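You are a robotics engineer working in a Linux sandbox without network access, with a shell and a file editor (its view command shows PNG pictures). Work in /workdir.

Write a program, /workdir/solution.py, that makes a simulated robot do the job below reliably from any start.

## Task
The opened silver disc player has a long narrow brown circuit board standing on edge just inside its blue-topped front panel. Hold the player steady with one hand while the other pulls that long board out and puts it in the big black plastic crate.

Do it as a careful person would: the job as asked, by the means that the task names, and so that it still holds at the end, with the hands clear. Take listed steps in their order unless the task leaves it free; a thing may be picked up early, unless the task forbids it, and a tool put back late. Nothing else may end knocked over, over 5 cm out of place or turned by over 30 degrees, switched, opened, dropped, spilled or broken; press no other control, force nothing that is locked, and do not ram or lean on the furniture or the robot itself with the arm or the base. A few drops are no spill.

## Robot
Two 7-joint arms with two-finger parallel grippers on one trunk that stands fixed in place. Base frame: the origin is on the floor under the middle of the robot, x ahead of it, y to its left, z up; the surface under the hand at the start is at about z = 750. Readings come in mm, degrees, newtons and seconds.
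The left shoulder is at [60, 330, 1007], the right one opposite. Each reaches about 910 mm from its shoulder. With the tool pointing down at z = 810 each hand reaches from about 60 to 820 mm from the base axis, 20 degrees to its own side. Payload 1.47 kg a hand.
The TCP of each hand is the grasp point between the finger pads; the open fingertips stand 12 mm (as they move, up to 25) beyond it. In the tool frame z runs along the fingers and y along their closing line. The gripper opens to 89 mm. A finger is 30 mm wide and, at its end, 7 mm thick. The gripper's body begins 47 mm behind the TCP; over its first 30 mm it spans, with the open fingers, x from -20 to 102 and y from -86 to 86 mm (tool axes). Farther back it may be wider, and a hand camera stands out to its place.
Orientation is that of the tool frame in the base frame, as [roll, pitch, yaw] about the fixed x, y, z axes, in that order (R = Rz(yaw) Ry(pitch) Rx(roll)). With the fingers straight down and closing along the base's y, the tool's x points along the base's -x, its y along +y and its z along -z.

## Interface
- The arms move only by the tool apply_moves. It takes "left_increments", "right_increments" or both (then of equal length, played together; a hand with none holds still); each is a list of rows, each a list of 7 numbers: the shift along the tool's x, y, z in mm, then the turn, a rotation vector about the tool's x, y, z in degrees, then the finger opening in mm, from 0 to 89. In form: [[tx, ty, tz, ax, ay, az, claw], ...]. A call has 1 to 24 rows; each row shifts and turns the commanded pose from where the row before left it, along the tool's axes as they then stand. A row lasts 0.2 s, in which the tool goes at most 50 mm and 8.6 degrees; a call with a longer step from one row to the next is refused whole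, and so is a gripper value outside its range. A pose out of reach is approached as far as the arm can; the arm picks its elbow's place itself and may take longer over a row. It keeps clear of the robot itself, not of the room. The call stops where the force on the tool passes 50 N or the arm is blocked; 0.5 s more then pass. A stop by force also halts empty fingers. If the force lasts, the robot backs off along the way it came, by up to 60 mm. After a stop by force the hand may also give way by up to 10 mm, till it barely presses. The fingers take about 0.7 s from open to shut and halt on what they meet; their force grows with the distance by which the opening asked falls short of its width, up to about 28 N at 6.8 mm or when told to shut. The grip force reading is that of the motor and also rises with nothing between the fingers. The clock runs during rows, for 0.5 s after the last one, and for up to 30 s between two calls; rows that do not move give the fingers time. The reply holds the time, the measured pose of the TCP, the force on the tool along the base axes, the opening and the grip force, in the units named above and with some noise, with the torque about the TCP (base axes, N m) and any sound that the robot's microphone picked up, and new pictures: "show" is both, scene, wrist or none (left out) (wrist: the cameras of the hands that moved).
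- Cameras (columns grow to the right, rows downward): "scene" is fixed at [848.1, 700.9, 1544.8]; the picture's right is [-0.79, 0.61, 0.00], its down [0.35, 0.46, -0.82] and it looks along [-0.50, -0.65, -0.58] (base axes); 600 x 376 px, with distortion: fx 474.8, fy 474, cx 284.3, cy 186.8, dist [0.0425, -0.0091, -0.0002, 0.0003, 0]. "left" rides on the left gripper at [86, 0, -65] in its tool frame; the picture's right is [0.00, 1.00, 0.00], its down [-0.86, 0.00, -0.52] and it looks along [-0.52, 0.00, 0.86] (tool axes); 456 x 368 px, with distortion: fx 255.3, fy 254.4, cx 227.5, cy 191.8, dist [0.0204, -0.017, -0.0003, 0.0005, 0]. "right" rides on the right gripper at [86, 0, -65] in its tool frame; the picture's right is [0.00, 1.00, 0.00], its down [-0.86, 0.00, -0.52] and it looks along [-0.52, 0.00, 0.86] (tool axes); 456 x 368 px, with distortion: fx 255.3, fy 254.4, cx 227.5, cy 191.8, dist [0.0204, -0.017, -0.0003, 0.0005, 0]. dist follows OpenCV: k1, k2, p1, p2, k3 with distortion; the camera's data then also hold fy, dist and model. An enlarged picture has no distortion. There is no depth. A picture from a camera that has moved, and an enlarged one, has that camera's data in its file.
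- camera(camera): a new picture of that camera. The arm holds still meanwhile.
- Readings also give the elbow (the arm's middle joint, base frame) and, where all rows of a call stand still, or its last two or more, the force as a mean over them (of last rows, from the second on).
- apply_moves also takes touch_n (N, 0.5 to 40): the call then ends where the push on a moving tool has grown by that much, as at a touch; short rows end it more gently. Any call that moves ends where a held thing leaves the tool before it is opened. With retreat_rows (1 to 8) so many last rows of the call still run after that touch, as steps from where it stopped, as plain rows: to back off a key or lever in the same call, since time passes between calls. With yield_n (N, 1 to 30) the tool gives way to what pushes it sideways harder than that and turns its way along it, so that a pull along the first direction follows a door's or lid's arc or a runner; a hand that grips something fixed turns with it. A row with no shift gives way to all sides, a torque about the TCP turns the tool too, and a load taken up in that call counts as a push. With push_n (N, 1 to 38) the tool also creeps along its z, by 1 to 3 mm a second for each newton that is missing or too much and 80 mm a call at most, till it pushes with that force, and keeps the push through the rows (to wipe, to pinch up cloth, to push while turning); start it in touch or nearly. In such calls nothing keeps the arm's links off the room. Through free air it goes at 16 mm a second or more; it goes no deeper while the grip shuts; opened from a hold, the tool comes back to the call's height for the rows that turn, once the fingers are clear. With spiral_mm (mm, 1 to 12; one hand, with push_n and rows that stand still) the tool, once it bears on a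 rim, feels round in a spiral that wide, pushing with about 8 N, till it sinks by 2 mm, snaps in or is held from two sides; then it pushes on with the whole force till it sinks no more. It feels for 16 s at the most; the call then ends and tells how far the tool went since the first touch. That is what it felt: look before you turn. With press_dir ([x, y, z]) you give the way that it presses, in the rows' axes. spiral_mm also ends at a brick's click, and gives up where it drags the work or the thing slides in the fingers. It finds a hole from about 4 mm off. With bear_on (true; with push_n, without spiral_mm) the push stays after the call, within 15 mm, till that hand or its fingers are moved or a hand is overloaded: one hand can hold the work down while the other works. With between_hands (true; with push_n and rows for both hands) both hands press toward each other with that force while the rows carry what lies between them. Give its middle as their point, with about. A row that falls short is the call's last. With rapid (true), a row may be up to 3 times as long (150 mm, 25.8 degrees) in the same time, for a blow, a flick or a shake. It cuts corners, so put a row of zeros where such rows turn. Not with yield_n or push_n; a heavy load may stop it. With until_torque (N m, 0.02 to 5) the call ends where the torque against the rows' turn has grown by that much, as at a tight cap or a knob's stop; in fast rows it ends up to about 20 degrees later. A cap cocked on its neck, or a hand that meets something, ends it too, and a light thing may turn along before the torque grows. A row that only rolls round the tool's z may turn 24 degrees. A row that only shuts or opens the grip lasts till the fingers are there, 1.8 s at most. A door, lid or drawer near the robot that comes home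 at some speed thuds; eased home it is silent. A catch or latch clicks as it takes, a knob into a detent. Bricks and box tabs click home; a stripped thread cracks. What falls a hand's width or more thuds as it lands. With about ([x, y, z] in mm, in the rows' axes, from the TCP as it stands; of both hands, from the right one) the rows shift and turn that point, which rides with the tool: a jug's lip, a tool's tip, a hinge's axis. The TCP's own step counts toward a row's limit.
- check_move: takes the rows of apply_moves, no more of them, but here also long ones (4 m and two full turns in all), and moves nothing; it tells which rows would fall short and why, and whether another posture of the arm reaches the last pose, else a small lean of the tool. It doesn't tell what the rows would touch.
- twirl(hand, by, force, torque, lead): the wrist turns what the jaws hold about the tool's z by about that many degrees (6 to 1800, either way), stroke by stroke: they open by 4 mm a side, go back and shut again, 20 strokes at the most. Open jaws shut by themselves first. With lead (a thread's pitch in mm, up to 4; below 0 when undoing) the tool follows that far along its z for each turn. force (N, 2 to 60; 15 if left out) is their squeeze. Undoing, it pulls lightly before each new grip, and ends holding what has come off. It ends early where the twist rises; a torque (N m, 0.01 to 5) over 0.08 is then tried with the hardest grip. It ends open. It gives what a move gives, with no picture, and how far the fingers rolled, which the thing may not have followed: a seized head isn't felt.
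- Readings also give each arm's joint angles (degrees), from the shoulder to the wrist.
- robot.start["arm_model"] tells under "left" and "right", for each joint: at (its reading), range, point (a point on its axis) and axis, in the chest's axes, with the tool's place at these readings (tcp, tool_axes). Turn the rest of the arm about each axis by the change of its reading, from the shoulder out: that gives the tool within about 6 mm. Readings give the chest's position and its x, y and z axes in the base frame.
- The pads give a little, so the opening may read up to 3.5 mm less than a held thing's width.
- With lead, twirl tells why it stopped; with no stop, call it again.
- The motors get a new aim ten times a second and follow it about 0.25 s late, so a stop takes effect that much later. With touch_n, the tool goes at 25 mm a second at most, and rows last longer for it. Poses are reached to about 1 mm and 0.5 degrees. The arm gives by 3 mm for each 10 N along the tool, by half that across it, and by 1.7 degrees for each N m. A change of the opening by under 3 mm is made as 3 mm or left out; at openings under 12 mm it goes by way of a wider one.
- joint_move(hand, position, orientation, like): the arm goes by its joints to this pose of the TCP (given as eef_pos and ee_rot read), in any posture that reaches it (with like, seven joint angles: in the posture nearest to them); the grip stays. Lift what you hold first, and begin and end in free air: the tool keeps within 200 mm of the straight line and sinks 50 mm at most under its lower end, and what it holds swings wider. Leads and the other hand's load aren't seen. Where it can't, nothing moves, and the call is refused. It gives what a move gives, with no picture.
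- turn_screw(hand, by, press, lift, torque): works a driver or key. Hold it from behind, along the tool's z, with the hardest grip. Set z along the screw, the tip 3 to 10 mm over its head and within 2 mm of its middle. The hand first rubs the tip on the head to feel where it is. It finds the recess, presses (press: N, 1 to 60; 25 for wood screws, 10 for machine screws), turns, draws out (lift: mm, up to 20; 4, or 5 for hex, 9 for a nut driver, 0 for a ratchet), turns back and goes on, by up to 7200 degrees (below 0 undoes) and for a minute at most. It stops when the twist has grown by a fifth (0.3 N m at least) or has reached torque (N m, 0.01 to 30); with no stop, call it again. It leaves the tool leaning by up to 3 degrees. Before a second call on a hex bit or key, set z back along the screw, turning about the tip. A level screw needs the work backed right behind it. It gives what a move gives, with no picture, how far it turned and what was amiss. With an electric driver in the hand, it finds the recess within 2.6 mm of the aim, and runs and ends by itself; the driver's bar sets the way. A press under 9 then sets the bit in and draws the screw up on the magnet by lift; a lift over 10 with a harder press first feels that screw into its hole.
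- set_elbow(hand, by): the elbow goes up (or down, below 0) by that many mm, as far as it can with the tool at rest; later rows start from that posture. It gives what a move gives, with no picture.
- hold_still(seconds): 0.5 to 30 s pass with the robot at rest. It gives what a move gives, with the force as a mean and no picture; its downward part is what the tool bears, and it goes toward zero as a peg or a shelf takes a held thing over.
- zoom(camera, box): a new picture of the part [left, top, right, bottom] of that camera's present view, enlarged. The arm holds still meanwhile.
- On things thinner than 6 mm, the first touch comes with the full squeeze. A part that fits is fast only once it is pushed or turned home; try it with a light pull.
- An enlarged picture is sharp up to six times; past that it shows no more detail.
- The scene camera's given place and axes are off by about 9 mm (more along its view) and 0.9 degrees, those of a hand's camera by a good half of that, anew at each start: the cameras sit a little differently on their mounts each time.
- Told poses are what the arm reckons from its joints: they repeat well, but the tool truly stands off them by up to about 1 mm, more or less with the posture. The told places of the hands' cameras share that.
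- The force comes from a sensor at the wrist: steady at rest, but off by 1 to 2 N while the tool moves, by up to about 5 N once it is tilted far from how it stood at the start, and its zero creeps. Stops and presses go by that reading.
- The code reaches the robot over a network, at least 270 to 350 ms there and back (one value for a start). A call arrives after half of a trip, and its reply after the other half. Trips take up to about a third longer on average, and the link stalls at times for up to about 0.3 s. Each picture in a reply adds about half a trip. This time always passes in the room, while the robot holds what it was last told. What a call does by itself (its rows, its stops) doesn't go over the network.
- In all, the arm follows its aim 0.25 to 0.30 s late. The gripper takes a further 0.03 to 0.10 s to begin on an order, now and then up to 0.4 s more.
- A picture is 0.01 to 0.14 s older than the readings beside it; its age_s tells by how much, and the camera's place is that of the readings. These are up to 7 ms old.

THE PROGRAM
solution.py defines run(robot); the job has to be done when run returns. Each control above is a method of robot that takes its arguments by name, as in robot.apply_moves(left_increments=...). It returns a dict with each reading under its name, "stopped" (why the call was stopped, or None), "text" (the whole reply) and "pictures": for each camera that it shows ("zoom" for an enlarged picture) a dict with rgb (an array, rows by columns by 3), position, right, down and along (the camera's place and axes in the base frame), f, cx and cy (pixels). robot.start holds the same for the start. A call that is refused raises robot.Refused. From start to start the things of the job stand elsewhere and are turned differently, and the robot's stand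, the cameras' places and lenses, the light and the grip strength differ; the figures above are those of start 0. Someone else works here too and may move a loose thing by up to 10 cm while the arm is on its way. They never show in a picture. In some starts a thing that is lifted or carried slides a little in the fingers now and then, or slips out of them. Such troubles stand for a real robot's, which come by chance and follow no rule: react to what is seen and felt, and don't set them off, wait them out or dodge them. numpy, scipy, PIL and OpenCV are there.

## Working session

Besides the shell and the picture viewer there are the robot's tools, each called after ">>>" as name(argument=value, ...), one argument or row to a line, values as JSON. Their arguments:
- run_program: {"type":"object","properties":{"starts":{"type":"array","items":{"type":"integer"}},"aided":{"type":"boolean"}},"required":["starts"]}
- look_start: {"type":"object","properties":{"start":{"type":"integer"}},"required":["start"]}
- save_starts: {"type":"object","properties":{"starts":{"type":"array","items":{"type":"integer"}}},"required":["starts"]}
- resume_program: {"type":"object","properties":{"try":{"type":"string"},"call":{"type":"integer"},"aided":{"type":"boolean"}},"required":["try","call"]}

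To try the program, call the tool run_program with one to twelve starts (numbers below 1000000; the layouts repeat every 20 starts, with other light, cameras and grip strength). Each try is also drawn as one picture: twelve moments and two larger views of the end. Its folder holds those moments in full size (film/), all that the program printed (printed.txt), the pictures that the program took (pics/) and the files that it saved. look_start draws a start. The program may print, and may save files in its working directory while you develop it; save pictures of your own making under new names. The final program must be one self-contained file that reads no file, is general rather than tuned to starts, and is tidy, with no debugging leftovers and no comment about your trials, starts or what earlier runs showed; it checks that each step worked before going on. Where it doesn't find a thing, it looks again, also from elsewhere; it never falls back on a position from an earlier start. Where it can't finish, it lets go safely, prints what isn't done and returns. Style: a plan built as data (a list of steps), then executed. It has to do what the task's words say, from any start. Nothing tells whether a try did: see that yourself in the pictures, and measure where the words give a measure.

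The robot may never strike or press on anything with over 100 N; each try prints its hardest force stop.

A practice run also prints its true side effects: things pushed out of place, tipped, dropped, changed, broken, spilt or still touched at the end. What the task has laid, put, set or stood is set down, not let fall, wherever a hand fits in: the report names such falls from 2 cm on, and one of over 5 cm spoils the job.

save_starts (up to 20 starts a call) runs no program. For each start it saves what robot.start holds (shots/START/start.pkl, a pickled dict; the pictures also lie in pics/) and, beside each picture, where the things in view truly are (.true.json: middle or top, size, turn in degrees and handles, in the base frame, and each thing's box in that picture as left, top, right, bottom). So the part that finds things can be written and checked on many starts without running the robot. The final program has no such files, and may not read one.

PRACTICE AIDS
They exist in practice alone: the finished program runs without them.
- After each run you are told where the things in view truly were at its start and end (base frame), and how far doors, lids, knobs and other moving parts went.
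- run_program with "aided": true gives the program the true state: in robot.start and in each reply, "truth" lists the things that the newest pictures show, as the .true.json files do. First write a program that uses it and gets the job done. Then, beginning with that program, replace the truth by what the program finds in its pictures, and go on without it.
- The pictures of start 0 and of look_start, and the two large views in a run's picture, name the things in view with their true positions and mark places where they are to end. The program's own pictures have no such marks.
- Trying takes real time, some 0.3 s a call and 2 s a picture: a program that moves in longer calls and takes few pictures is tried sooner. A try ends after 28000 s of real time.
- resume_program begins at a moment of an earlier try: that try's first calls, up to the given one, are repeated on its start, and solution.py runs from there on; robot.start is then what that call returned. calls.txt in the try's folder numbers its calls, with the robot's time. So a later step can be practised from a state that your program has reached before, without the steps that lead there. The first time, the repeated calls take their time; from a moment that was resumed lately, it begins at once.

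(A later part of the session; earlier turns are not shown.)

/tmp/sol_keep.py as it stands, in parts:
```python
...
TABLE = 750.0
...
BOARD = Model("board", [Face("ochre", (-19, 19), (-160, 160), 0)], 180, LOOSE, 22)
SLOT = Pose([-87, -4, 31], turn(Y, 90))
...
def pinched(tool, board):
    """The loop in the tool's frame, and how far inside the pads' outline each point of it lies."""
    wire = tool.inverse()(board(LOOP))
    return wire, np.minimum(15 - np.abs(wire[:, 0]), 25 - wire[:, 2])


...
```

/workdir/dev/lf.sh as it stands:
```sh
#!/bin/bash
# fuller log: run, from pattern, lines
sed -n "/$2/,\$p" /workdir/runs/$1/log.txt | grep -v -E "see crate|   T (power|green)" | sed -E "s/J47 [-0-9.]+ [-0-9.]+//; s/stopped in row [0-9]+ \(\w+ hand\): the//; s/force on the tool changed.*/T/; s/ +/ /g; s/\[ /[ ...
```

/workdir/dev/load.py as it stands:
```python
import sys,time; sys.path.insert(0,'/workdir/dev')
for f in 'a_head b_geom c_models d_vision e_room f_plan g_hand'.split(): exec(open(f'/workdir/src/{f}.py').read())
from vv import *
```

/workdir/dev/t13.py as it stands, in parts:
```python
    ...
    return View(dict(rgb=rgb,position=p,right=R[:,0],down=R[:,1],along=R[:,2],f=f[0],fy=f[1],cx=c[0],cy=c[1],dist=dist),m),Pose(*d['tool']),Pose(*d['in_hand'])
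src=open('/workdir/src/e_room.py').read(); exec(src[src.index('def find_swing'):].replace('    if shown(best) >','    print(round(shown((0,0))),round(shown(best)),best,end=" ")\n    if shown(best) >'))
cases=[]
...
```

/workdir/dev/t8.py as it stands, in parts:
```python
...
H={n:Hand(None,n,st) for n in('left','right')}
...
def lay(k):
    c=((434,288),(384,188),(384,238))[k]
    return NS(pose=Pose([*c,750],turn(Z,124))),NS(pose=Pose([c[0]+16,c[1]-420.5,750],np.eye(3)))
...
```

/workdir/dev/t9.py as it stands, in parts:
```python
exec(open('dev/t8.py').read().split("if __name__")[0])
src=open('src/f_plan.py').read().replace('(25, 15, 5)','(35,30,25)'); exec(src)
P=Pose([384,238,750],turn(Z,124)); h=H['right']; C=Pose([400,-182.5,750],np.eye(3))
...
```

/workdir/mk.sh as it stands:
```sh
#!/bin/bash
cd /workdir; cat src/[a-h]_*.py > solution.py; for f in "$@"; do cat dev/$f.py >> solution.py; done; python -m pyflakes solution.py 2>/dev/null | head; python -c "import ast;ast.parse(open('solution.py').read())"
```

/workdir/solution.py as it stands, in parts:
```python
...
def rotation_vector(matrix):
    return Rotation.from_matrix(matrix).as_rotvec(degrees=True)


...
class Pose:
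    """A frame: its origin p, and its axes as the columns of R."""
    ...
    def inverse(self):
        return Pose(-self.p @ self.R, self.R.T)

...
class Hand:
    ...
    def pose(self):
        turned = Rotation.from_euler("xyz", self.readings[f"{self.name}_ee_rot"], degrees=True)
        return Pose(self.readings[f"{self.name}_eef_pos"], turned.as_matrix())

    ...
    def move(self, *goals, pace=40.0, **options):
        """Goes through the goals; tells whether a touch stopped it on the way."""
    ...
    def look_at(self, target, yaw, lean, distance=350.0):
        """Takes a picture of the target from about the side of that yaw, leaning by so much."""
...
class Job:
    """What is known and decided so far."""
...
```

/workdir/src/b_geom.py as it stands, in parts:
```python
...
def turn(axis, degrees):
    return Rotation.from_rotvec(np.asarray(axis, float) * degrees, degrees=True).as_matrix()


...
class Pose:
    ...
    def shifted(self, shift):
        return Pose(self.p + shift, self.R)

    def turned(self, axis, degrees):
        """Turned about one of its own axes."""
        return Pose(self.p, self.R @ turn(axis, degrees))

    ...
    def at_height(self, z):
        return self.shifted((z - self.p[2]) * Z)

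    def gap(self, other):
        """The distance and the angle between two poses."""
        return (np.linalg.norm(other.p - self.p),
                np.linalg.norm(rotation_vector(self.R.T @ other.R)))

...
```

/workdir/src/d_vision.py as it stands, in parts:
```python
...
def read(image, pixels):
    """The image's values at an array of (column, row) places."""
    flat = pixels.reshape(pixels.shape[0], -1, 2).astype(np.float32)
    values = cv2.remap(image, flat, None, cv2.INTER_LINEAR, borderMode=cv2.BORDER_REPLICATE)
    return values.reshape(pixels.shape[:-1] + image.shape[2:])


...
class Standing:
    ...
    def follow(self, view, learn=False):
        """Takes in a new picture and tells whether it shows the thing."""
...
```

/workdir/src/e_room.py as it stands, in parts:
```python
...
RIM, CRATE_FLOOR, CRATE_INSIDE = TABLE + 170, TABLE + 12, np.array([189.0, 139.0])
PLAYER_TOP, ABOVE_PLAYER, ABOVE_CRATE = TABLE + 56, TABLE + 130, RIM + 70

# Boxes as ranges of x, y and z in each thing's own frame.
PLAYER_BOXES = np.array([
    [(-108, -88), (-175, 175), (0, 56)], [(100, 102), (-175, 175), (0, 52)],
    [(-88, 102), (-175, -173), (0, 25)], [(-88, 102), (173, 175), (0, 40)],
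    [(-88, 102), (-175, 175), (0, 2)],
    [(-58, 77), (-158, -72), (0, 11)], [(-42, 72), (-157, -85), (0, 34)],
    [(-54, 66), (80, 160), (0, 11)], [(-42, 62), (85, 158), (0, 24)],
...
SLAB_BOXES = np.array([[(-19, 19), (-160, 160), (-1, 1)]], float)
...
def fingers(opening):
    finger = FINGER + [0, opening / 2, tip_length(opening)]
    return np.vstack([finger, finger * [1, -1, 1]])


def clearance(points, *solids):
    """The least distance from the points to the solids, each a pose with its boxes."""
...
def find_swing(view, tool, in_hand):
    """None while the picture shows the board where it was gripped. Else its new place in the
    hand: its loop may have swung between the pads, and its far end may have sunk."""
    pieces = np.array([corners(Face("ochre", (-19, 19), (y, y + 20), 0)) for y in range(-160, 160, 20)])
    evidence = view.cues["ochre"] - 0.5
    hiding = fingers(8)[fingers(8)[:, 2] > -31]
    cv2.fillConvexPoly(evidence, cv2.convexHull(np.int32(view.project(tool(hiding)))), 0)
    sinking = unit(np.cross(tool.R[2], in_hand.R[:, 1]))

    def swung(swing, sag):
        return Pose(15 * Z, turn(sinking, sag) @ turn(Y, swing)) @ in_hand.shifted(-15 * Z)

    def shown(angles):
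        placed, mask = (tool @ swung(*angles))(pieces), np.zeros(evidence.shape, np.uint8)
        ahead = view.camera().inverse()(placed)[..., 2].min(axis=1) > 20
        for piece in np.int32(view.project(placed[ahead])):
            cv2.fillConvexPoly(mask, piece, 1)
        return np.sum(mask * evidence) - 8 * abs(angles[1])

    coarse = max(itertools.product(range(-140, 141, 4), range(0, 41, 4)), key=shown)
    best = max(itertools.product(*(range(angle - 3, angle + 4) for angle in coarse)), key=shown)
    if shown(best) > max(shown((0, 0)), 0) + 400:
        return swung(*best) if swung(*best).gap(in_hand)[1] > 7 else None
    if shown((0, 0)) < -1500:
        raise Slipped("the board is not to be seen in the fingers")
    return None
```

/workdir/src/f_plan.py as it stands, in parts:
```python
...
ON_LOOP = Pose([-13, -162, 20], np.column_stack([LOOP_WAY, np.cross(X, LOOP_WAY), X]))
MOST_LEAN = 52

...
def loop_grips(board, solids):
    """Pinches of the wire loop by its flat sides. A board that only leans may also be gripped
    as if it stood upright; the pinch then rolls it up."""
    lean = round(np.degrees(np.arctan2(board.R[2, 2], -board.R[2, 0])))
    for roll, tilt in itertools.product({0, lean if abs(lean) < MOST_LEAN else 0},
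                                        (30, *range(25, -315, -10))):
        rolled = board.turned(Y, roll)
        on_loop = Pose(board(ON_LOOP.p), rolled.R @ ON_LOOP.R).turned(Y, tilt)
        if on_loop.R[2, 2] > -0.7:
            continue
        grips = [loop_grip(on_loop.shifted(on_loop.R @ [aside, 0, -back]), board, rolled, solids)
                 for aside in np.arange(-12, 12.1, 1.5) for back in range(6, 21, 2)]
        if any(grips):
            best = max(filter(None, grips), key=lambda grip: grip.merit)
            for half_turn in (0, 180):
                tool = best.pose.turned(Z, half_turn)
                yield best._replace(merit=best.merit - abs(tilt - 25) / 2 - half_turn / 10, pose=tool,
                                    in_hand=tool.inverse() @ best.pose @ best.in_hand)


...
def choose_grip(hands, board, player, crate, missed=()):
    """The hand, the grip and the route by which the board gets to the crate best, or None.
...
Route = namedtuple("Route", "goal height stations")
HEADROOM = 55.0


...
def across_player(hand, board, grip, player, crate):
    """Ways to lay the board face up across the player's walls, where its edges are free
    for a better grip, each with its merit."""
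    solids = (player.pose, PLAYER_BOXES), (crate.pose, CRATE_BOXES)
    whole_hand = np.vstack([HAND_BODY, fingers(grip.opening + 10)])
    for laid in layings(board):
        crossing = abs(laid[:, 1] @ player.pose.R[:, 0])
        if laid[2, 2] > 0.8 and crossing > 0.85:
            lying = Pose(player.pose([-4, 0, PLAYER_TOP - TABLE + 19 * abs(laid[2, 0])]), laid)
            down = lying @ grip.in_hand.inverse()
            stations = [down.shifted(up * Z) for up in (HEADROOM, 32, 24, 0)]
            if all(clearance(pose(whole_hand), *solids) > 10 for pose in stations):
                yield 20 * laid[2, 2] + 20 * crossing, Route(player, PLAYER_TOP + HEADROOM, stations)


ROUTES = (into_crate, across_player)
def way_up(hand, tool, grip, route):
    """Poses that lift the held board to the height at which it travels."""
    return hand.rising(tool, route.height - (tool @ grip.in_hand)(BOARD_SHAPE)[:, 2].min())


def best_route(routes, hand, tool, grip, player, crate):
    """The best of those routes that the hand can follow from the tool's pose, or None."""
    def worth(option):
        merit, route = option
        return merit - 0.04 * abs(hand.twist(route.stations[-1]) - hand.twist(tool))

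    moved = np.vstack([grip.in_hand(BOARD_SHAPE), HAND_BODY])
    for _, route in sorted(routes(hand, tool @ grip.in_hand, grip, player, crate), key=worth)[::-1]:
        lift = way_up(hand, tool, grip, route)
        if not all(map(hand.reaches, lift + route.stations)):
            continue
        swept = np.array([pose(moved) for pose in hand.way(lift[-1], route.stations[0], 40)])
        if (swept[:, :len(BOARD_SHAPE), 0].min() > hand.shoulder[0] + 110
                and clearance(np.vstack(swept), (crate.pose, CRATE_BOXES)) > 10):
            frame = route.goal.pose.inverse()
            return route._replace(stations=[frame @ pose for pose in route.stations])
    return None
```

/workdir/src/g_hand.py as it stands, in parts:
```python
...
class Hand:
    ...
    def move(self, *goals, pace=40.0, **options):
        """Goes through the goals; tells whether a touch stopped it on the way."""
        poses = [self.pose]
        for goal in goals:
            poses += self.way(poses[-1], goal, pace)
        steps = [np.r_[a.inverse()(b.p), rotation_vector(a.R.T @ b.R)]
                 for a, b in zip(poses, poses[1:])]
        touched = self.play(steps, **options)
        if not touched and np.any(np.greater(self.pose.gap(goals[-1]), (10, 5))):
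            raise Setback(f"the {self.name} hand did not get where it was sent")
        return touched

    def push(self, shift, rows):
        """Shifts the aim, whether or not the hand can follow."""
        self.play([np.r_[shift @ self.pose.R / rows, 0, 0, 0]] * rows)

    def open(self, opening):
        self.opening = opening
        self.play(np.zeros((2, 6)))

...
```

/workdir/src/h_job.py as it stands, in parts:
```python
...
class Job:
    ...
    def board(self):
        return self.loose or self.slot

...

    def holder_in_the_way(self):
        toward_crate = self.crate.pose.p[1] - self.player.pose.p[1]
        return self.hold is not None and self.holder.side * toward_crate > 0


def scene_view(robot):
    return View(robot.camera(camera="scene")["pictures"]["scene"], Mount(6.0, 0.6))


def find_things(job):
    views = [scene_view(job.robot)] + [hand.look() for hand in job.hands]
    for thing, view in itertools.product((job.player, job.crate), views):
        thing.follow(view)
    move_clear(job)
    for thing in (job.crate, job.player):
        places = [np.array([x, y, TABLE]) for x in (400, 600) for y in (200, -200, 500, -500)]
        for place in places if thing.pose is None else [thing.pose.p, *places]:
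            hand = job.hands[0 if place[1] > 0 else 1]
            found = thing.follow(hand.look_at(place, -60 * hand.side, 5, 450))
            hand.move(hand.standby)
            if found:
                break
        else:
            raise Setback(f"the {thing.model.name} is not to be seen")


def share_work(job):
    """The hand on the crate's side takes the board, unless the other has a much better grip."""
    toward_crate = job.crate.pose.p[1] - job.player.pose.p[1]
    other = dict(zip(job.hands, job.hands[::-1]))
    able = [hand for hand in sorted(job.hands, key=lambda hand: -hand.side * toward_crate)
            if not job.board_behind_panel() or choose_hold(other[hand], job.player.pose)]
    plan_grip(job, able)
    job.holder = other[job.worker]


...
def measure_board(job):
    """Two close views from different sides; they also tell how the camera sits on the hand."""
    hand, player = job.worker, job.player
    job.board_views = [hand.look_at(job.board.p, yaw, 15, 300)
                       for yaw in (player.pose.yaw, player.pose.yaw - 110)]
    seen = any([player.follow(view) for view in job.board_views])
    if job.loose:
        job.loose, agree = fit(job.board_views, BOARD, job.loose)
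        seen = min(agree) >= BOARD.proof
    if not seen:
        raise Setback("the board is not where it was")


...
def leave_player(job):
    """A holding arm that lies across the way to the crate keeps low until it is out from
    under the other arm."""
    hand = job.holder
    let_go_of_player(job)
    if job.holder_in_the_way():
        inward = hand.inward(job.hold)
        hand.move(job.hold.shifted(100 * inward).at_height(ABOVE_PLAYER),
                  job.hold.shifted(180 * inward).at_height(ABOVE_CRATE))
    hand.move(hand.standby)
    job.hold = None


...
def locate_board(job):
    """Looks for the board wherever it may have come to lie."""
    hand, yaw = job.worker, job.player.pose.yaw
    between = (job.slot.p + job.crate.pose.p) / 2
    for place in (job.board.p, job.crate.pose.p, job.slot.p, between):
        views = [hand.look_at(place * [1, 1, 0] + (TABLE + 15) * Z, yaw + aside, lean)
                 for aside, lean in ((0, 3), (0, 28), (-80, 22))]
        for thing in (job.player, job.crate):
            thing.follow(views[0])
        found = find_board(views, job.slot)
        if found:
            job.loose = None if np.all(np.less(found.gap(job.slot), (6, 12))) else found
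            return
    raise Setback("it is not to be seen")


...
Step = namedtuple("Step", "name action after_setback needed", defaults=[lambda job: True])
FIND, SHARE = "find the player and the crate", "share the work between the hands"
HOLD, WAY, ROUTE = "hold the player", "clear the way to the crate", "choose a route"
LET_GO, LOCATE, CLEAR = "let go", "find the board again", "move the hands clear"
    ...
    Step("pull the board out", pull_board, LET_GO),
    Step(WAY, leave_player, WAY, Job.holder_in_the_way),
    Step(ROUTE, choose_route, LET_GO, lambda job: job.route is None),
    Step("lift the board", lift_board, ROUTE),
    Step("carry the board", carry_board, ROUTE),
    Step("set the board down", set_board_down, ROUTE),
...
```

```bash
cd /workdir && echo START1; dev/lf.sh 033_start1 "^grip the" 400 | grep -v "see disc" | sed -n '/217.9/,$p' | head -24;  grep -E "^ +2[23][0-9]\.[0-9] r" runs/033_start1/log.txt | cut -c1-170; echo START0; dev/lf.sh 033_start0 "grip left 109" 24; python dev/t13.py 033_start0
```

```text
START1
 217.9 r 15 [440.1 134.6 989.9] [179.8 -15.9 13.5] F [0. 0.6 0.6] w 88.4 
grip the board
 !! Setback('there is no way to take the board from where it is')
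 grip right 155 [557.2 229.6 806.5] 20 crate
let go
 223.0 l 2 [430.5 340.3 792.2] [-180. 0.1 -146.2] F [0. 0.1 -0.1] w 20.1 
 224.9 l 4 [431.2 340.6 814.8] [-179.9 0.1 -146.2] F [0. 0. -0.1] w 20.1 
 226.4 l 3 [431.1 341.3 880. ] [-179.9 0.2 -146.2] F [0.1 -0.3 -0.2] w 20.1 
 230.0 l 14 [351. 519. 1119.5] [179.6 0.1 -44.9] F [0.3 0.1 -0.2] w 20.1 
find the board again
 234.2 r 17 [440.1 108.7 1017.3] [179.8 -27.9 124.1] F [-0.9 -0.5 -0.1] w 88.4 
 236.2 r 4 [410.3 153.3 1011. ] [179.8 -15.4 123.8] F [-1.2 0. 0.1] w 88.4 
 !! Setback('the right hand did not get where it was sent')
 T opened d [384.0, 188.0, 778.0] 124.0 0
 TRUE [425.0, 139.0, 775.0] 124.0 46 est [425.1 138.5 772.9] 52
find the board again
 238.7 r 2 [441. 109.2 1015.9] [179.9 -27.8 123.5] F [-0.6 -0.2 0. ] w 88.4 
 241.5 r 4 [411.2 151.8 1011.3] [179.8 -15.8 124. ] F [-0.4 -0.1 0. ] w 88.4 
 !! Setback('the right hand did not get where it was sent')
 T opened d [384.0, 188.0, 778.0] 124.0 0
 TRUE [425.0, 139.0, 775.0] 124.0 46 est [425.1 138.5 772.9] 52
find the board again
 243.3 r 2 [442.3 107.5 1017.2] [-179.9 -28. 123.5] F [-0.5 -0.5 -0.3] w 88.4 
 245.2 r 4 [411.2 152.6 1011.6] [-179.9 -15.7 123.7] F [-0.6 -0.5 0.1] w 88.4 
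   234.2 r 17  [ 440.1  108.7 1017.3] [179.8 -27.9 124.1] F [-0.9 -0.5 -0.1] w 88.4 J47 88.8 -45.0  
   236.2 r 4  [ 410.3  153.3 1011. ] [179.8 -15.4 123.8] F [-1.2  0.   0.1] w 88.4 J47 83.1 -44.5  
   238.7 r 2  [ 441.   109.2 1015.9] [179.9 -27.8 123.5] F [-0.6 -0.2  0. ] w 88.4 J47 90.2 -50.5  
START0
 grip left 109 [608.9 331.2 803. ] 22 crate
pull the board out
 533.2 l 4 [606.4 333.5 812.1] [-179.8 -2.7 87.6] F [-0.4 0.1 -0.8] w 4.4 
 534.9 l 4 [606.3 333.5 818.8] [-179.8 -2.7 87.6] F [0.2 0.1 -0.9] w 4.4 
 537.8 l 10 [605.4 336.2 884.4] [-179.8 -2.7 87.6] F [-0.2 -0.1 -0.8] w 4.4 
clear the way to the crate
 539.7 r 2 [273. 307.3 812.3] [179.9 -0.2 33. ] F [-1.1 0.1 0.2] w 20.0 
 541.4 r 4 [272.3 306.6 834. ] [179.9 -0.2 33. ] F [-0.8 -0.3 -0.1] w 20.0 
 543.0 r 3 [272.3 306.8 880.9] [179.9 -0.3 33. ] F [-0.6 0.1 0.3] w 20.0 
 545.4 r 7 [214.2 136.8 990.2] [179.9 0.1 33.6] F [-0.9 -0.1 0.2] w 20.0 
 550.0 r 18 [351.3 -520. 1120.1] [-179.6 -0.1 45. ] F [-0.9 0.1 -0.1] w 20.0 
lift the board
 552.6 l 9 [604.3 336.8 1031.2] [-179.7 -2.7 87.6] F [-0.2 0. -0.8] w 4.4 
carry the board
 561.0 l 29 [315. -208.8 1030. ] [-164.6 -24.2 -99.9] F [-0.5 0.1 -0.5] w 4.4 
 swing (np.float64(20.987394819552406), np.float64(9.573139179837192))
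 !! Setback('the board has swung in the fingers')
choose a route
 !! Setback('there is no way to set it down as it is held')
let go
 568.7 l 7 t4 [316.5 -209. 901.7] [-164.8 -24.2 -100.3] F [0.2 0.9 1.2] w 4.4 T
 570.2 l 2 [316.1 -208.5 902.4] [-165.1 -24.1 -100.2] F [1.2 0.1 2.7] w 21.6 
 571.9 l 4 [310.9 -197.2 922.8] [-164.6 -24.2 -100. ] F [-0.1 0. -0.2] w 22.0 
 573.4 l 3 [311.1 -197.3 991.1] [-164.7 -24.3 -100. ] F [-0.1 0.4 0.2] w 22.0 
033_start0/sw1 292 292 (1, 0) None 0.22
033_start0/sw2 1056 2513 (9, 1) (10, 'far end dz', -34) 0.23
```

View /workdir/dev/m.png

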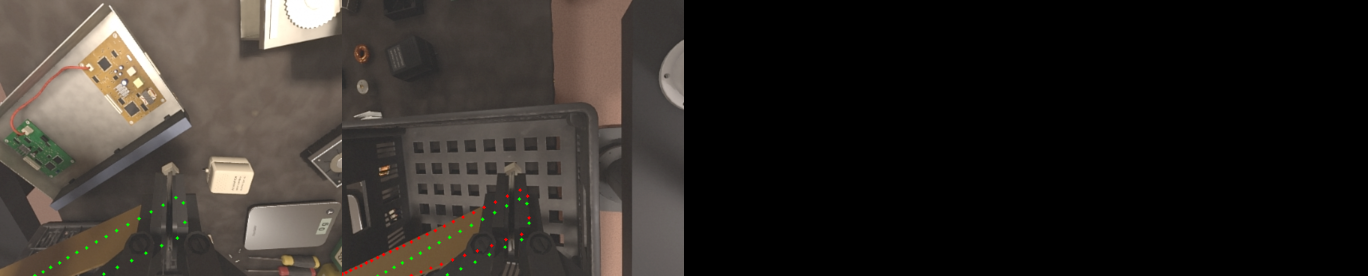

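```bash
cd /workdir && grep -E " 23[0-9]\.[0-9] s" runs/033_start1/calls.txt; cat src/[a-h]_*.py > solution.py; cat >> solution.py <<'E'
def run(robot):
    np.set_printoptions(precision=1, suppress=True, linewidth=200)
    robot.start['arm_model'] = {'left': {'point': [[60, 330, 0]]}, 'right': {'point': [[60, -330, 0]]}}
    robot.start.setdefault('chest position', [0, 0, 1007]); robot.start.setdefault('chest axes', np.eye(3))
    job = Job(robot); h = job.hands[1]
    print(h.readings['right_joint angles'], h.readings['right_elbow'])
    goal = Pose([380.3,198.5,1003.5], Rotation.from_euler('xyz',[180,-2.9,123.9],degrees=True).as_matrix())
    try: h.move(goal)
    except Setback as e: print(e)
    print(h.readings['text'][:500]); print(h.readings['right_joint angles'], h.readings['right_elbow'])
    a = h.pose; row = [*a.inverse()(goal.p), *rotation_vector(a.R.T @ goal.R), 89]
    print(robot.check_move(right_increments=[[float(x) for x in row]])['text'][:700])
E
```

```text
89 230.0 s apply_moves
90 234.2 s apply_moves
91 234.5 s camera
92 236.2 s apply_moves
93 236.5 s camera
94 238.7 s apply_moves
95 239.1 s camera
```

>>> resume_program(
  try="033_start1",
  call=91,
  aided=true,
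)

```text
start 1: the program ran to its end; ended at 237 s after 2 calls; force stops 0; side effects: front board was dropped, not set down; long front panel board was let fall 22 cm into its place; picture: runs/034_start1/film.png
truly, at the start (base frame, mm): opened disc player middle [384.0, 188.0, 778.0], turned 124.0 degrees; long front panel board middle [433.0, 130.0, 781.0], turned 124.0 degrees; plastic crate middle [400.0, -233.0, 835.0], turned 180.0 degrees; medium transformer middle [630.0, -180.0, 774.0], turned 105.0 degrees; red wiring loom middle [334.0, 249.0, 772.0]
truly, at the end (base frame, mm): opened disc player middle [384.0, 188.0, 778.0], turned 124.0 degrees; long front panel board middle [425.0, 139.0, 775.0], turned 124.0 degrees; plastic crate middle [400.0, -233.0, 835.0], turned 180.0 degrees; red wiring loom middle [335.0, 248.0, 772.0]; white loom plug middle [278.0, 177.0, 770.0], turned 124.0 degrees; power supply board middle [474.0, 260.0, 772.0], turned 124.0 degrees; green logic board middle [281.0, 126.0, 766.0], turned 124.0 degrees; adapter cover middle [672.0, 66.0, 787.0], turned 85.0 degrees; tied cable bundle middle [390.0, 480.0, 756.0], turned 115.0 degrees; wall adapter middle [665.0, 59.0, 761.0], turned 85.0 degrees
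truly, parts that move: fan rotor turns from 0 (shut) to 360 (open) degrees: 0 at the start, 0 to 0 on the way, 0 at the end
[164.1, -74.0, -74.8, 88.7, -54.0, 85.3, -44.9] [340.8, -357.0, 1101.0]
the right hand did not get where it was sent
time: 237.0
left_eef_pos: [350.4, 519.3, 1119.8]
left_ee_rot: [179.7, 0.1, -45.1]
left_force: [0.2, 0.1, -0.3]
left_moment: [-0.02, 0.03, 0.0]
left_gripper_width: 20.1
left_gripper_force: 0.1
left_joint angles: [7.2, -28.8, -28.9, 114.7, -13.5, 91.3, -63.9]
left_elbow: [-37.1, 368.1, 1286.0]
right_eef_pos: [409.3, 153.8, 1009.8]
right_ee_rot: [179.9, -15.6, 123.9]
right_force: [-0.3, -0.4, 0.0]
right_moment: [0.05, -0.05, -0.03]
right_gripper_width: 88.4
right_gripper_force: 0.1
right_joint angl
[175.4, -54.5, -92.0, 83.6, -43.4, 80.9, -45.5] [303.1, -296.9, 1176.0]
right hand would fall short: row 1 (row 1: joint 1 at its end (1 is at the shoulder); short by 54.0 mm and 12.0 degrees; another posture of the arm reaches the last pose)
```

```bash
cd /workdir && cat src/[a-h]_*.py > solution.py; cat >> solution.py <<'E'
def run(robot):
    np.set_printoptions(precision=1, suppress=True, linewidth=200)
    robot.start['arm_model'] = {'left': {'point': [[60, 330, 0]]}, 'right': {'point': [[60, -330, 0]]}}
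    robot.start.setdefault('chest position', [0, 0, 1007]); robot.start.setdefault('chest axes', np.eye(3))
    job = Job(robot)
    def st(h, tag): print(tag, h.name, h.readings['time'], h.readings[h.name+'_joint angles'], h.readings[h.name+'_elbow'], h.pose.p)
    for h in job.hands:
        h.move(h.standby); st(h, 'standby')
        for k in range(2):
            try: r = robot.set_elbow(hand=h.name, by=300); h.readings.update(r); st(h, 'raised'); print(r['stopped'], r['text'].split('\n')[-1][:200])
            except robot.Refused as e: print('refused', e)
    h = job.hands[1]
    for k in range(2):
        for aside, lean in ((0, 3), (0, 28), (-80, 22)):
            h.look = lambda: None
            h.look_at(np.array([425, 135, 765.]), 124 + aside, lean); st(h, 'look')
        h.move(h.standby); st(h, 'standby')
E
```

```text
(no output)
```

>>> resume_program(
  try="033_start1",
  call=91,
  aided=true,
)

```text
start 1: the program ran to its end; ended at 278 s after 14 calls; force stops 0; side effects: front board was dropped, not set down; long front panel board was let fall 22 cm into its place; picture: runs/035_start1/film.png
truly, at the start (base frame, mm): opened disc player middle [384.0, 188.0, 778.0], turned 124.0 degrees; long front panel board middle [433.0, 130.0, 781.0], turned 124.0 degrees; plastic crate middle [400.0, -233.0, 835.0], turned 180.0 degrees; medium transformer middle [630.0, -180.0, 774.0], turned 105.0 degrees; red wiring loom middle [334.0, 249.0, 772.0]
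truly, at the end (base frame, mm): opened disc player middle [384.0, 188.0, 778.0], turned 124.0 degrees; long front panel board middle [425.0, 139.0, 775.0], turned 124.0 degrees; plastic crate middle [400.0, -233.0, 835.0], turned 180.0 degrees; tied cable bundle middle [390.0, 480.0, 756.0], turned 115.0 degrees; adapter cover middle [530.0, -510.0, 787.0], turned 102.0 degrees; wall adapter middle [525.0, -519.0, 761.0], turned 102.0 degrees; dusty circuit board middle [390.0, -690.0, 757.0], turned 87.0 degrees; fan rotor middle [550.0, -650.0, 763.0], turned to 0.0 degrees (shut 0.0, open 360.0); cooling fan middle [550.0, -650.0, 762.0], turned 90.0 degrees; red wiring loom middle [335.0, 248.0, 772.0]
truly, parts that move: fan rotor turns from 0 (shut) to 360 (open) degrees: 0 at the start, 0 to 0 on the way, 0 at the end
standby left 236.3 [8.4, -29.7, -29.8, 115.1, -14.2, 91.1, -63.3] [-41.1, 371.0, 1283.9] [ 349.8  520.3 1119.9]
raised left 237.6 [-2.4, -27.2, -22.6, 115.3, -10.0, 89.9, -67.7] [-30.9, 346.0, 1290.1] [ 350.   520.2 1119.8]
None chest axes: [[1.0, 0.0, 0.0], [0.0, 1.0, 0.0], [0.0, 0.0, 1.0]]
raised left 239.1 [-25.4, -24.6, -5.9, 115.5, -2.3, 88.9, -75.8] [-10.0, 303.0, 1295.2] [ 350.1  520.1 1119.8]
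None chest axes: [[1.0, 0.0, 0.0], [0.0, 1.0, 0.0], [0.0, 0.0, 1.0]]
standby right 243.3 [78.3, -75.6, -40.9, 108.3, -53.7, 128.1, -19.1] [38.0, -605.1, 1118.1] [ 350.6 -521.6 1118.8]
raised right 245.8 [-13.1, -25.2, -15.0, 115.3, -6.1, 89.3, -71.9] [-20.1, -325.0, 1293.9] [ 351.4 -520.  1118.7]
None chest axes: [[1.0, 0.0001, 0.0], [-0.0001, 1.0, 0.0], [0.0, 0.0, 1.0]]
raised right 246.9 [-12.9, -25.3, -15.1, 115.3, -6.2, 89.3, -71.8] [-20.0, -325.9, 1294.0] [ 351.1 -520.2 1118.9]
None chest axes: [[1.0, 0.0, 0.0], [0.0, 1.0, 0.0], [0.0, 0.0, 1.0]]
look right 252.0 [25.5, 18.4, 16.1, 90.6, 24.3, 69.9, -91.0] [179.9, -256.1, 1269.2] [ 442.4  112.  1016.7]
look right 253.8 [47.8, 29.7, 15.1, 71.9, -5.0, 77.9, -62.3] [177.0, -180.9, 1235.9] [ 378.5  202.7 1003.9]
look right 257.8 [50.6, 27.9, 1.4, 74.5, -1.7, 68.9, 7.9] [175.9, -187.0, 1241.0] [ 465.1  174.7 1011.4]
standby right 263.1 [25.9, -36.8, -39.5, 114.7, -22.2, 94.7, -54.2] [-54.1, -423.0, 1266.1] [ 347.6 -518.8 1119.7]
look right 267.4 [63.8, 20.4, -30.2, 89.4, 39.3, 76.3, -99.7] [148.0, -212.0, 1266.0] [ 438.8  113.5 1013.8]
look right 269.9 [78.0, 31.0, -29.1, 72.4, 17.6, 78.9, -74.6] [125.0, -148.9, 1233.9] [ 379.3  200.9 1005.2]
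look right 273.1 [82.1, 35.1, -45.9, 73.4, 25.6, 72.8, -6.0] [124.0, -139.0, 1226.0] [ 466.1  173.5 1011.5]
standby right 277.6 [61.6, -61.2, -46.5, 110.8, -43.7, 112.9, -31.1] [-20.1, -558.9, 1179.9] [ 351.6 -520.1 1119.5]
```

```bash
cd /workdir && ls runs/033_start1/pics | grep png | tr '\n' ' '; echo; ls runs/033_start0/pics | grep png | tr '\n' ' '; echo; ls runs/033_start2/pics | grep png | tr '\n' ' '; echo; grep -E "board \[|TRUE|grip (left|right)|swing|!!" runs/033_start2/log.txt | sed -E "s/ +/ /g" | cut -c1-140
```

```text
000_left.png 000_right.png 000_scene.png 001_scene.png 002_left.png 003_right.png 009_right.png 013_left.png 017_left.png 020_left.png 028_right.png 030_right.png 033_right.png 054_right.png 056_right.png 059_right.png 060_right.png 066_left.png 068_left.png 076_right.png 079_right.png 087_right.png 089_right.png 091_right.png 092_right.png 098_left.png 100_left.png 107_right.png 110_right.png 117_right.png 119_right.png 121_right.png 123_right.png 126_right.png 128_right.png 130_right.png 132_right.png 134_right.png 136_right.png 
000_left.png 000_right.png 000_scene.png 001_scene.png 002_left.png 003_right.png 009_right.png 013_left.png 017_right.png 019_right.png 028_left.png 030_left.png 033_left.png 047_left.png 049_left.png 052_left.png 053_left.png 059_right.png 061_right.png 070_left.png 072_left.png 075_left.png 099_left.png 101_left.png 103_left.png 104_left.png 110_right.png 112_right.png 119_left.png 121_left.png 130_left.png 132_left.png 134_left.png 135_left.png 140_right.png 142_right.png 149_left.png 152_left.png 160_left.png 162_left.png 164_left.png 165_left.png 170_right.png 172_right.png 179_left.png 181_left.png 189_left.png 191_left.png 193_left.png 194_left.png 199_right.png 201_right.png 207_left.png 210_left.png 217_left.png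 219_left.png 222_left.png 223_left.png 227_right.png 230_right.png 236_left.png 238_left.png 241_left.png 255_left.png 258_left.png 266_left.png 269_left.png 271_left.png 272_left.png 
000_left.png 000_right.png 000_scene.png 001_scene.png 002_left.png 003_right.png 009_right.png 013_left.png 017_left.png 020_left.png 028_right.png 030_right.png 033_right.png 057_right.png 059_right.png 062_right.png 063_right.png 069_left.png 071_left.png 079_right.png 082_right.png 089_right.png 091_right.png 094_right.png 095_right.png 100_left.png 103_left.png 110_right.png 112_right.png 119_right.png 122_right.png 124_right.png 125_right.png 130_left.png 132_left.png 139_right.png 142_right.png 145_right.png 154_right.png 156_right.png 171_right.png 173_right.png 175_right.png 176_right.png 
 grip right 166 [559.4 277.1 806.5] 14 crate
 !! Slipped('forced')
 board [429.1 165.4 782. ] in player [-84.8 3. 32.1] x [0.2, 0.01, -0.98] y [0.0, 1.0, 0.01] [49, 34, 47]
 TRUE [426.0, 177.0, 783.0] 124.0 7 est [426.3 176. 783.1] 11
 !! Setback('it lies elsewhere')
 !! Setback('the board is not where it was')
 board [429.1 164.6 781.1] in player [-84.7 3. 31.1] x [0.2, 0.0, -0.98] y [0.0, 1.0, 0.0] [49, 39, 48]
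 TRUE [427.0, 177.0, 783.0] 124.0 7 est [426.2 175.2 782.3] 12
 !! Setback('it lies elsewhere')
 !! Setback('the board is not where it was')
 board [429.5 163.6 781.3] in player [-84.7 2.8 31.2] x [0.21, 0.01, -0.98] y [0.0, 1.0, 0.01] [49, 39, 47]
 TRUE [427.0, 176.0, 783.0] 123.0 7 est [426.7 174.2 782.5] 12
 !! Setback('it lies elsewhere')
 grip right 196 [551.2 270.2 810.9] 14 crate
 board [ 366.4 -198.2 763.6] in player [-352.2 252.4 13.3] x [1.0, -0.07, -0.02] y [0.07, 1.0, -0.0] [50, 52, 50]
 TRUE [371.0, -196.0, 774.0] 98.0 90 est [ 368.9 -195.5 774. ] 89
```

```bash
cd /workdir && cp -r src old/src_v4 && python - <<'E'
def sub(f, *pairs):
    s=open(f).read()
    for a,b in pairs:
        assert s.count(a)==1,(f,a,s.count(a))
        s=s.replace(a,b)
    open(f,'w').write(s)
sub('src/e_room.py',
 ('view.cues["ochre"] - 0.5','view.cues["ochre"] - 0.3'),
 ('''        return swung(*best) if swung(*best).gap(in_hand)[1] > 7 else None
    if shown((0, 0)) < -1500:''','''        far_end_moved = np.linalg.norm(swung(*best)(160 * Y) - in_hand(160 * Y))
        return swung(*best) if far_end_moved > HEADROOM - 15 else None
    if shown((0, 0)) < -1000:'''),
 ('''PLAYER_TOP, ABOVE_PLAYER, ABOVE_CRATE = TABLE + 56, TABLE + 130, RIM + 70
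''','''PLAYER_TOP, ABOVE_PLAYER, ABOVE_CRATE = TABLE + 56, TABLE + 130, RIM + 70
HEADROOM = 65.0
'''),
 ('"""None while the picture shows the board where it was gripped. Else its new place in the\n    hand:','"""None while the picture shows the board about where it was gripped. Else its new place in\n    the hand:'))
sub('src/f_plan.py',
 ('HEADROOM = 55.0\n',''),
 ('MOST_LEAN = 52','MOST_LEAN = 56'),
 ('''            for half_turn in (0, 180):
                tool = best.pose.turned(Z, half_turn)
                yield best._replace(merit=best.merit - abs(tilt - 25) / 2 - half_turn / 10, pose=tool,
                                    in_hand=tool.inverse() @ best.pose @ best.in_hand)
''','''            roomiest = max((best.pose.shifted(off * best.pose.R[:, 1]) for off in (0, -1, 1)),
                           key=lambda pose: clearance(pose(fingers(best.opening)), *solids))
            for half_turn in (0, 180):
                yield best._replace(merit=best.merit - abs(tilt - 25) / 2 - half_turn / 10,
                                    pose=roomiest.turned(Z, half_turn),
                                    in_hand=Pose([0, 0, 0], turn(Z, half_turn)) @ best.in_hand)
'''),
 ('''    """Ways to lay the board face up across the player's walls, where its edges are free
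    for a better grip, each with its merit."""''','''    """Ways to lay the board across the player's walls, where its edges are free for a better
    grip, each with its merit."""'''),
 ('if laid[2, 2] > 0.8 and crossing > 0.85:','if abs(laid[2, 2]) > 0.3 and crossing > 0.85:'),
 ('yield 20 * laid[2, 2] + 20 * crossing, Route(player, PLAYER_TOP + HEADROOM, stations)',
  'merit = 20 * (abs(laid[2, 2]) + crossing)\n                yield merit, Route(player, PLAYER_TOP + HEADROOM, stations)'),
 ('''        lift = way_up(hand, tool, grip, route)
''','''        lift = way_up(hand, tool, grip, route)
        if route.goal is player:
            route.stations[0] = route.stations[0].at_height(max(route.stations[0].p[2], tool.p[2]))
'''))
sub('src/g_hand.py',
 ('''(10, 5))):
            raise Setback''','''(10, 5))):
            self.raise_elbow()
            raise Setback'''),
 ('''    def push(self, shift, rows):''','''    def raise_elbow(self):
        """The elbow sinks bit by bit as the arm works, until a joint runs into its stop."""
        self.readings.update(self.robot.set_elbow(hand=self.name, by=300))

    def stand_by(self):
        self.move(self.standby)
        self.raise_elbow()

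    def push(self, shift, rows):'''))
s=open('src/h_job.py').read().replace('hand.move(hand.standby)','hand.stand_by()'); open('src/h_job.py','w').write(s)
sub('src/h_job.py',
 ('''def find_things(job):''','''def look_round(job, place, sides):
    """Pictures of a place from several sides of the player."""
    return [job.worker.look_at(place, job.player.pose.yaw + aside, lean, distance)
            for aside, lean, distance in sides]


def find_things(job):'''),
 ('''def scene_view(robot):''','''CLOSE_UP = (0, 15, 300), (-110, 15, 300)
SURVEY = (0, 3, 350), (0, 28, 350), (-80, 22, 350)


def scene_view(robot):'''),
 ('''    """Two close views from different sides; they also tell how the camera sits on the hand."""
    hand, player = job.worker, job.player
    job.board_views = [hand.look_at(job.board.p, yaw, 15, 300)
                       for yaw in (player.pose.yaw, player.pose.yaw - 110)]
    seen = any([player.follow(view) for view in job.board_views])
''','''    """Views from different sides also tell how the camera sits on the hand."""
    job.board_views = look_round(job, job.board.p, SURVEY if job.loose else CLOSE_UP)
    seen = any([job.player.follow(view) for view in job.board_views])
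'''),
 ('seen = min(agree) >= BOARD.proof','seen = sorted(agree)[-2] >= BOARD.proof'),
 ('''    hand, yaw = job.worker, job.player.pose.yaw
    between''','''    between'''),
 ('''        views = [hand.look_at(place * [1, 1, 0] + (TABLE + 15) * Z, yaw + aside, lean)
                 for aside, lean in ((0, 3), (0, 28), (-80, 22))]
''','''        views = look_round(job, np.array([*place[:2], TABLE + 15]), SURVEY)
'''))
E
python dev/t13.py old '032_*' '033_*' | cut -c1-100; cat > dev/t16.py <<'E'
import sys; sys.argv=sys.argv[:1]
__name__='x'; exec(open('/workdir/dev/t8.py').read())
def job(a):
    k,h,where=a; out=''
    P,C=lay(k); h=H[h]; _,g,r0=choose_grip([h],P.pose@SLOT,P,C)
    tool=way_up(h,g.pose,g,r0)[-1] if where=='up' else C.pose@r0.stations[0]
    for sw in (-20,15,24,35,60,90,122):
        g2=g._replace(in_hand=Pose(15*Z,turn(Y,sw))@g.in_hand.shifted(-15*Z)); t=time.time()
        r=next(filter(None,(best_route(rs,h,tool,g2,P,C) for rs in ROUTES)),None)
        out+=f' | {sw}: '+('None' if r is None else ('crate' if r.goal is C else 'PLAYER')+f' lean{np.degrees(np.arcsin((r.stations[-1]@g2.in_hand).R[2,2])):.0f} tilt{np.degrees(np.arccos(-r.stations[-1].R[2,2])):.0f}')+f' {time.time()-t:.0f}s'
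    return f'{a} {out}'
import multiprocessing as mp
with mp.get_context('fork').Pool(6) as p:
    import __main__; __main__.job=job; job.__module__='__main__'
    for o in map(job,[(k,h,w) for k,h in ((1,'right'),(2,'right'),(0,'left')) for w in ('up','over')]): print(o)
E
python dev/t16.py
```

```text
029_start5116_left -276 3769 (-11, 22) (22, 'far end dz', -101) 0.18
029_start5118_left -3446 22 (25, 36) the board is not to be seen in the fingers None 0.18
029_start5123_left -3414 118 (24, 36) the board is not to be seen in the fingers None 0.18
027_start5149_left 6302 6341 (2, -1) None 0.18
027_start5151_left 5171 5829 (-5, 2) None 0.18
025_start2/pics/082 0 1913 (24, 1) (25, 'far end dz', -92) 0.17
025_start2/pics/084 0 1715 (23, 1) (24, 'far end dz', -83) 0.18
025_start6/pics/084 0 1951 (25, 0) (25, 'far end dz', -90) 0.17
025_start6/pics/086 0 1939 (24, 2) (25, 'far end dz', -91) 0.18
032_start29/sw1 -6 149 (7, 0) None 0.18
032_start29/sw2 -6 321 (9, 1) None 0.18
032_start30/sw1 0 8 (-80, 0) None 0.18
032_start30/sw2 0 15 (4, 0) None 0.18
032_start31/sw1 0 0 (-79, 0) None 0.18
032_start31/sw2 0 3 (-80, 0) None 0.18
032_start40/sw1 -59 0 (-67, 0) None 0.18
032_start40/sw2 -36 0 (-68, 0) None 0.19
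033_start0/sw1 759 1207 (11, -2) None 0.18
033_start0/sw2 1537 3561 (10, 1) None 0.18
033_start2/sw1 0 0 (-78, 0) None 0.18
033_start2/sw2 0 184 (12, 0) None 0.18
033_start20/sw1 0 0 (-80, 0) None 0.17
033_start8/sw1 0 0 (-75, 0) None 0.15
(1, 'right', 'up')  | -20: crate lean-16 tilt33 1s | 15: crate lean0 tilt10 0s | 24: crate lean8 tilt9 0s | 35: PLAYER lean54 tilt46 1s | 60: PLAYER lean66 tilt41 2s | 90: PLAYER lean78 tilt36 1s | 122: PLAYER lean76 tilt36 1s
(1, 'right', 'over')  | -20: crate lean-16 tilt33 1s | 15: crate lean12 tilt21 0s | 24: crate lean8 tilt9 0s | 35: PLAYER lean18 tilt12 2s | 60: None 2s | 90: PLAYER lean89 tilt42 1s | 122: PLAYER lean69 tilt37 1s
(2, 'right', 'up')  | -20: crate lean-16 tilt33 1s | 15: crate lean0 tilt10 0s | 24: crate lean8 tilt9 0s | 35: PLAYER lean54 tilt46 1s | 60: PLAYER lean66 tilt41 1s | 90: PLAYER lean78 tilt36 1s | 122: PLAYER lean76 tilt36 1s
(2, 'right', 'over')  | -20: crate lean-16 tilt33 1s | 15: crate lean12 tilt21 0s | 24: crate lean8 tilt9 0s | 35: None 2s | 60: None 2s | 90: PLAYER lean89 tilt42 1s | 122: PLAYER lean69 tilt37 1s
(0, 'left', 'up')  | -20: crate lean-28 tilt27 1s | 15: crate lean-12 tilt7 0s | 24: crate lean-4 tilt3 0s | 35: PLAYER lean54 tilt46 1s | 60: PLAYER lean78 tilt52 2s | 90: PLAYER lean78 tilt36 1s | 122: PLAYER lean52 tilt45 1s
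(0, 'left', 'over')  | -20: crate lean-16 tilt33 1s | 15: crate lean12 tilt21 0s | 24: crate lean8 tilt9 0s | 35: None 3s | 60: None 2s | 90: None 1s | 122: None 2s
```

```bash
cd /workdir && cat > dev/sub.py <<'E'
def sub(f, *pairs):
    s=open(f).read()
    for a,b in pairs:
        assert s.count(a)==1,(f,a,s.count(a))
        s=s.replace(a,b)
    open(f,'w').write(s)
E
python - <<'E'
exec(open('dev/sub.py').read())
sub('src/h_job.py',
('''    def holder_in_the_way(self):
        toward_crate = self.crate.pose.p[1] - self.player.pose.p[1]
        return self.hold is not None and self.holder.side * toward_crate > 0
''','''    def on_crate_side(self, hand):
        return hand.side * (self.crate.pose.p[1] - self.player.pose.p[1]) > 0

    def holder_in_the_way(self):
        return self.hold and (self.on_crate_side(self.holder) or self.route.goal is self.player)
'''),
('''    toward_crate = job.crate.pose.p[1] - job.player.pose.p[1]
    other =''','''    other ='''),
('key=lambda hand: -hand.side * toward_crate)','key=job.on_crate_side, reverse=True)'),
('    if job.holder_in_the_way():\n        inward','    if job.hold and job.on_crate_side(hand):\n        inward'),
('''    Step(WAY, leave_player, WAY, Job.holder_in_the_way),
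    Step(ROUTE, choose_route, LET_GO, lambda job: job.route is None),
''','''    Step(ROUTE, choose_route, LET_GO, lambda job: job.route is None),
    Step(WAY, leave_player, WAY, Job.holder_in_the_way),
'''),
('"clear the way to the crate"','"clear the way"'))
E
time python dev/t8.py | cut -c1-130
```

```text
L0 slot left m166 loop tilt25 bite99 bend2.1 roll0 op14 room2.3 st480 tw99 | crate tw-48 st449 lean12 17 4s
L1 slot right m166 loop tilt25 bite99 bend2.1 roll0 op14 room2.3 st599 tw45 | crate tw75 st467 lean12 17 4s
L2 slot right m166 loop tilt25 bite99 bend2.1 roll0 op14 room2.3 st634 tw42 | crate tw69 st471 lean12 17 4s
L0 17 left m192 loop tilt25 bite111 bend2.4 roll22 op18 room3.7 st466 tw101 | crate tw-48 st450 lean12 17 6s
L1 17 right m192 loop tilt25 bite111 bend2.4 roll22 op18 room3.7 st580 tw46 | crate tw75 st466 lean12 17 5s
L2 17 right m192 loop tilt25 bite111 bend2.4 roll22 op18 room3.7 st615 tw43 | crate tw69 st470 lean12 17 5s
L0 46 left m158 loop tilt25 bite99 bend2.1 roll47 op21 room1.9 st477 tw99 | crate tw-48 st450 lean12 17 5s
L1 46 right m158 loop tilt25 bite99 bend2.1 roll47 op21 room1.9 st599 tw45 | crate tw76 st467 lean12 17 5s
L2 46 right m158 loop tilt25 bite99 bend2.1 roll47 op21 room1.9 st634 tw42 | crate tw69 st470 lean12 17 5s
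L0 65 left m120 loop tilt-85 bite96 bend1.9 roll0 op14 room3.5 st569 tw109 | PLAYER tw70 st602 lean89 18 4s
L1 65 left m120 loop tilt-85 bite96 bend1.9 roll0 op14 room3.5 st504 tw118 | PLAYER tw80 st612 lean89 18 5s
L2 65 left m120 loop tilt-85 bite96 bend1.9 roll0 op14 room3.5 st510 tw113 | PLAYER tw76 st584 lean89 18 5s
L0 flatfront left m105 loop tilt-105 bite100 bend1.6 roll0 op14 room4.4 st597 tw119 | PLAYER tw68 st627 lean87 28 4s
L1 flatfront left m125 loop tilt-85 bite99 bend2.0 roll0 op14 room3.7 st590 tw123 | PLAYER tw78 st612 lean87 17 5s
L2 flatfront left m125 loop tilt-85 bite99 bend2.0 roll0 op14 room3.7 st591 tw119 | PLAYER tw74 st584 lean87 17 4s
L0 flat45 right m363 edge at30 op49 room5.0 st623 tw-32 | crate tw-13 st408 lean65 39 4s
L1 flat45 right m366 edge at0 op45 room2.7 st538 tw-29 | crate tw4 st359 lean77 39 4s
L2 flat45 right m366 edge at0 op45 room2.7 st579 tw-32 | crate tw-4 st378 lean77 39 4s
L0 propped right m373 edge at-0 op49 room5.5 st527 tw-64 | crate tw-55 st394 lean80 38 2s
L1 propped right m373 edge at-0 op49 room5.5 st425 tw-59 | crate tw-42 st334 lean80 38 2s
L2 propped right m373 edge at-0 op49 room5.5 st456 tw-64 | crate tw-51 st343 lean80 38 3s
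L0 diag right m363 edge at30 op49 room5.5 st615 tw-5 | crate tw1 st408 lean88 39 3s
L1 diag right m373 edge at0 op49 room5.5 st532 tw-5 | crate tw12 st365 lean88 39 3s
L2 diag right m373 edge at0 op49 room5.5 st577 tw-7 | crate tw5 st378 lean88 39 4s
L0 table right m369 edge at-0 op45 room3.5 st538 tw-20 | crate tw-6 st434 lean77 38 6s
L1 table right m369 edge at0 op45 room3.5 st432 tw-16 | crate tw3 st359 lean77 38 5s
L2 table right m369 edge at0 op45 room3.5 st467 tw-20 | crate tw-4 st379 lean77 38 5s
L0 table2 right m349 edge at-60 op45 room3.5 st597 tw-24 | crate tw1 st484 lean89 38 4s
L1 table2 right m349 edge at-60 op45 room3.5 st492 tw-20 | crate tw11 st414 lean89 38 4s
L2 table2 right m349 edge at-60 op45 room3.5 st526 tw-24 | crate tw4 st428 lean89 38 4s
L0 byPanel left m103 loop tilt-105 bite103 bend1.7 roll0 op14 room2.8 st595 tw127 | PLAYER tw69 st619 lean89 24 4s
L1 byPanel left m131 loop tilt-85 bite100 bend2.2 roll0 op14 room3.4 st610 tw130 | PLAYER tw79 st608 lean89 13 4s
L2 byPanel left m131 loop tilt-85 bite100 bend2.2 roll0 op14 room3.4 st605 tw126 | PLAYER tw76 st580 lean89 13 4s
L0 wall left m310 edge at-90 op45 room1.2 st341 tw33 | crate tw72 st582 lean80 27 4s
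L1 wall right m310 edge at-90 op45 room1.2 st609 tw-23 | crate tw-44 st430 lean80 28 4s
L2 wall left m310 edge at-90 op45 room1.2 st292 tw40 | crate tw79 st582 lean80 27 4s

real	1m16.529s
user	2m29.737s
sys	0m0.464s
```

```bash
cd /workdir && cat > dev/t17.py <<'E'
import sys; sys.argv=sys.argv[:1]
__name__='x'; exec(open('/workdir/dev/t8.py').read())
np.set_printoptions(precision=1)
P,C=lay(1); b=P.pose@SLOT; g=choose_grip([H['right']],b,P,C)[1]
print('tool in player',(P.pose.inverse()@g.pose).p,(P.pose.inverse()@g.pose).R.round(2).tolist())
def rep(tag,t):
    F=t(fingers(14)); n=len(F)//2
    wire,cover=pinched(t,b)
    print(tag,'panel',[round(clearance(f,(P.pose,PLAYER_BOXES[:1])),1) for f in (F[:n],F[n:])],'side',round(clearance(F,(P.pose,PLAYER_BOXES[2:3])),1),'pcb',round(clearance(F,(P.pose,PLAYER_BOXES[5:7])),1),'slab',round(clearance(F,(b,SLAB_BOXES)),1),round(clearance(t(fingers(5)),(b,SLAB_BOXES)),1),'bite',np.clip(cover,0,8).sum().round(),'wire y',wire[cover>-2.5,1].min().round(1),wire[cover>-2.5,1].max().round(1))
rep('now',g.pose)
for d in ([1,0,0],[-1,0,0],[0,1,0],[0,-1,0],[0,0,1],[0,0,-1],[0,0,-2],[0,0,2]): rep(d,g.pose.shifted(g.pose.R@np.array(d,float)))
E
python dev/t17.py
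```

```text
tool in player [ -64.5 -167.    56.2] [[0.73, -0.59, 0.34], [-0.53, -0.81, -0.25], [0.42, -0.0, -0.91]]
now panel [np.float64(2.3), np.float64(13.4)] side 2.5 pcb 7.5 slab 5.1 5.2 bite 99.0 wire y 0.5 1.5
[1, 0, 0] panel [np.float64(3.1), np.float64(14.2)] side 2.9 pcb 7.4 slab 6.1 6.1 bite 85.0 wire y 0.5 1.5
[-1, 0, 0] panel [np.float64(1.6), np.float64(12.6)] side 2.1 pcb 7.4 slab 4.1 4.2 bite 108.0 wire y 0.5 1.6
[0, 1, 0] panel [np.float64(1.9), np.float64(12.9)] side 2.5 pcb 8.5 slab 5.2 5.1 bite 99.0 wire y -0.5 0.5
[0, -1, 0] panel [np.float64(2.6), np.float64(13.9)] side 2.5 pcb 6.6 slab 5.1 5.4 bite 99.0 wire y 1.5 2.5
[0, 0, 1] panel [np.float64(1.9), np.float64(13.4)] side 1.6 pcb 7.3 slab 5.3 5.2 bite 103.0 wire y 0.5 1.6
[0, 0, -1] panel [np.float64(2.2), np.float64(13.5)] side 3.4 pcb 7.7 slab 5.0 5.0 bite 96.0 wire y 0.5 1.5
[0, 0, -2] panel [np.float64(1.9), np.float64(13.4)] side 4.3 pcb 8.0 slab 5.1 5.1 bite 92.0 wire y 0.5 1.5
[0, 0, 2] panel [np.float64(1.9), np.float64(13.4)] side 0.7 pcb 6.4 slab 5.0 5.0 bite 106.0 wire y 0.5 1.6
```

```bash
cd /workdir && ./mk.sh trace drop seed
```

```text
(no output)
```

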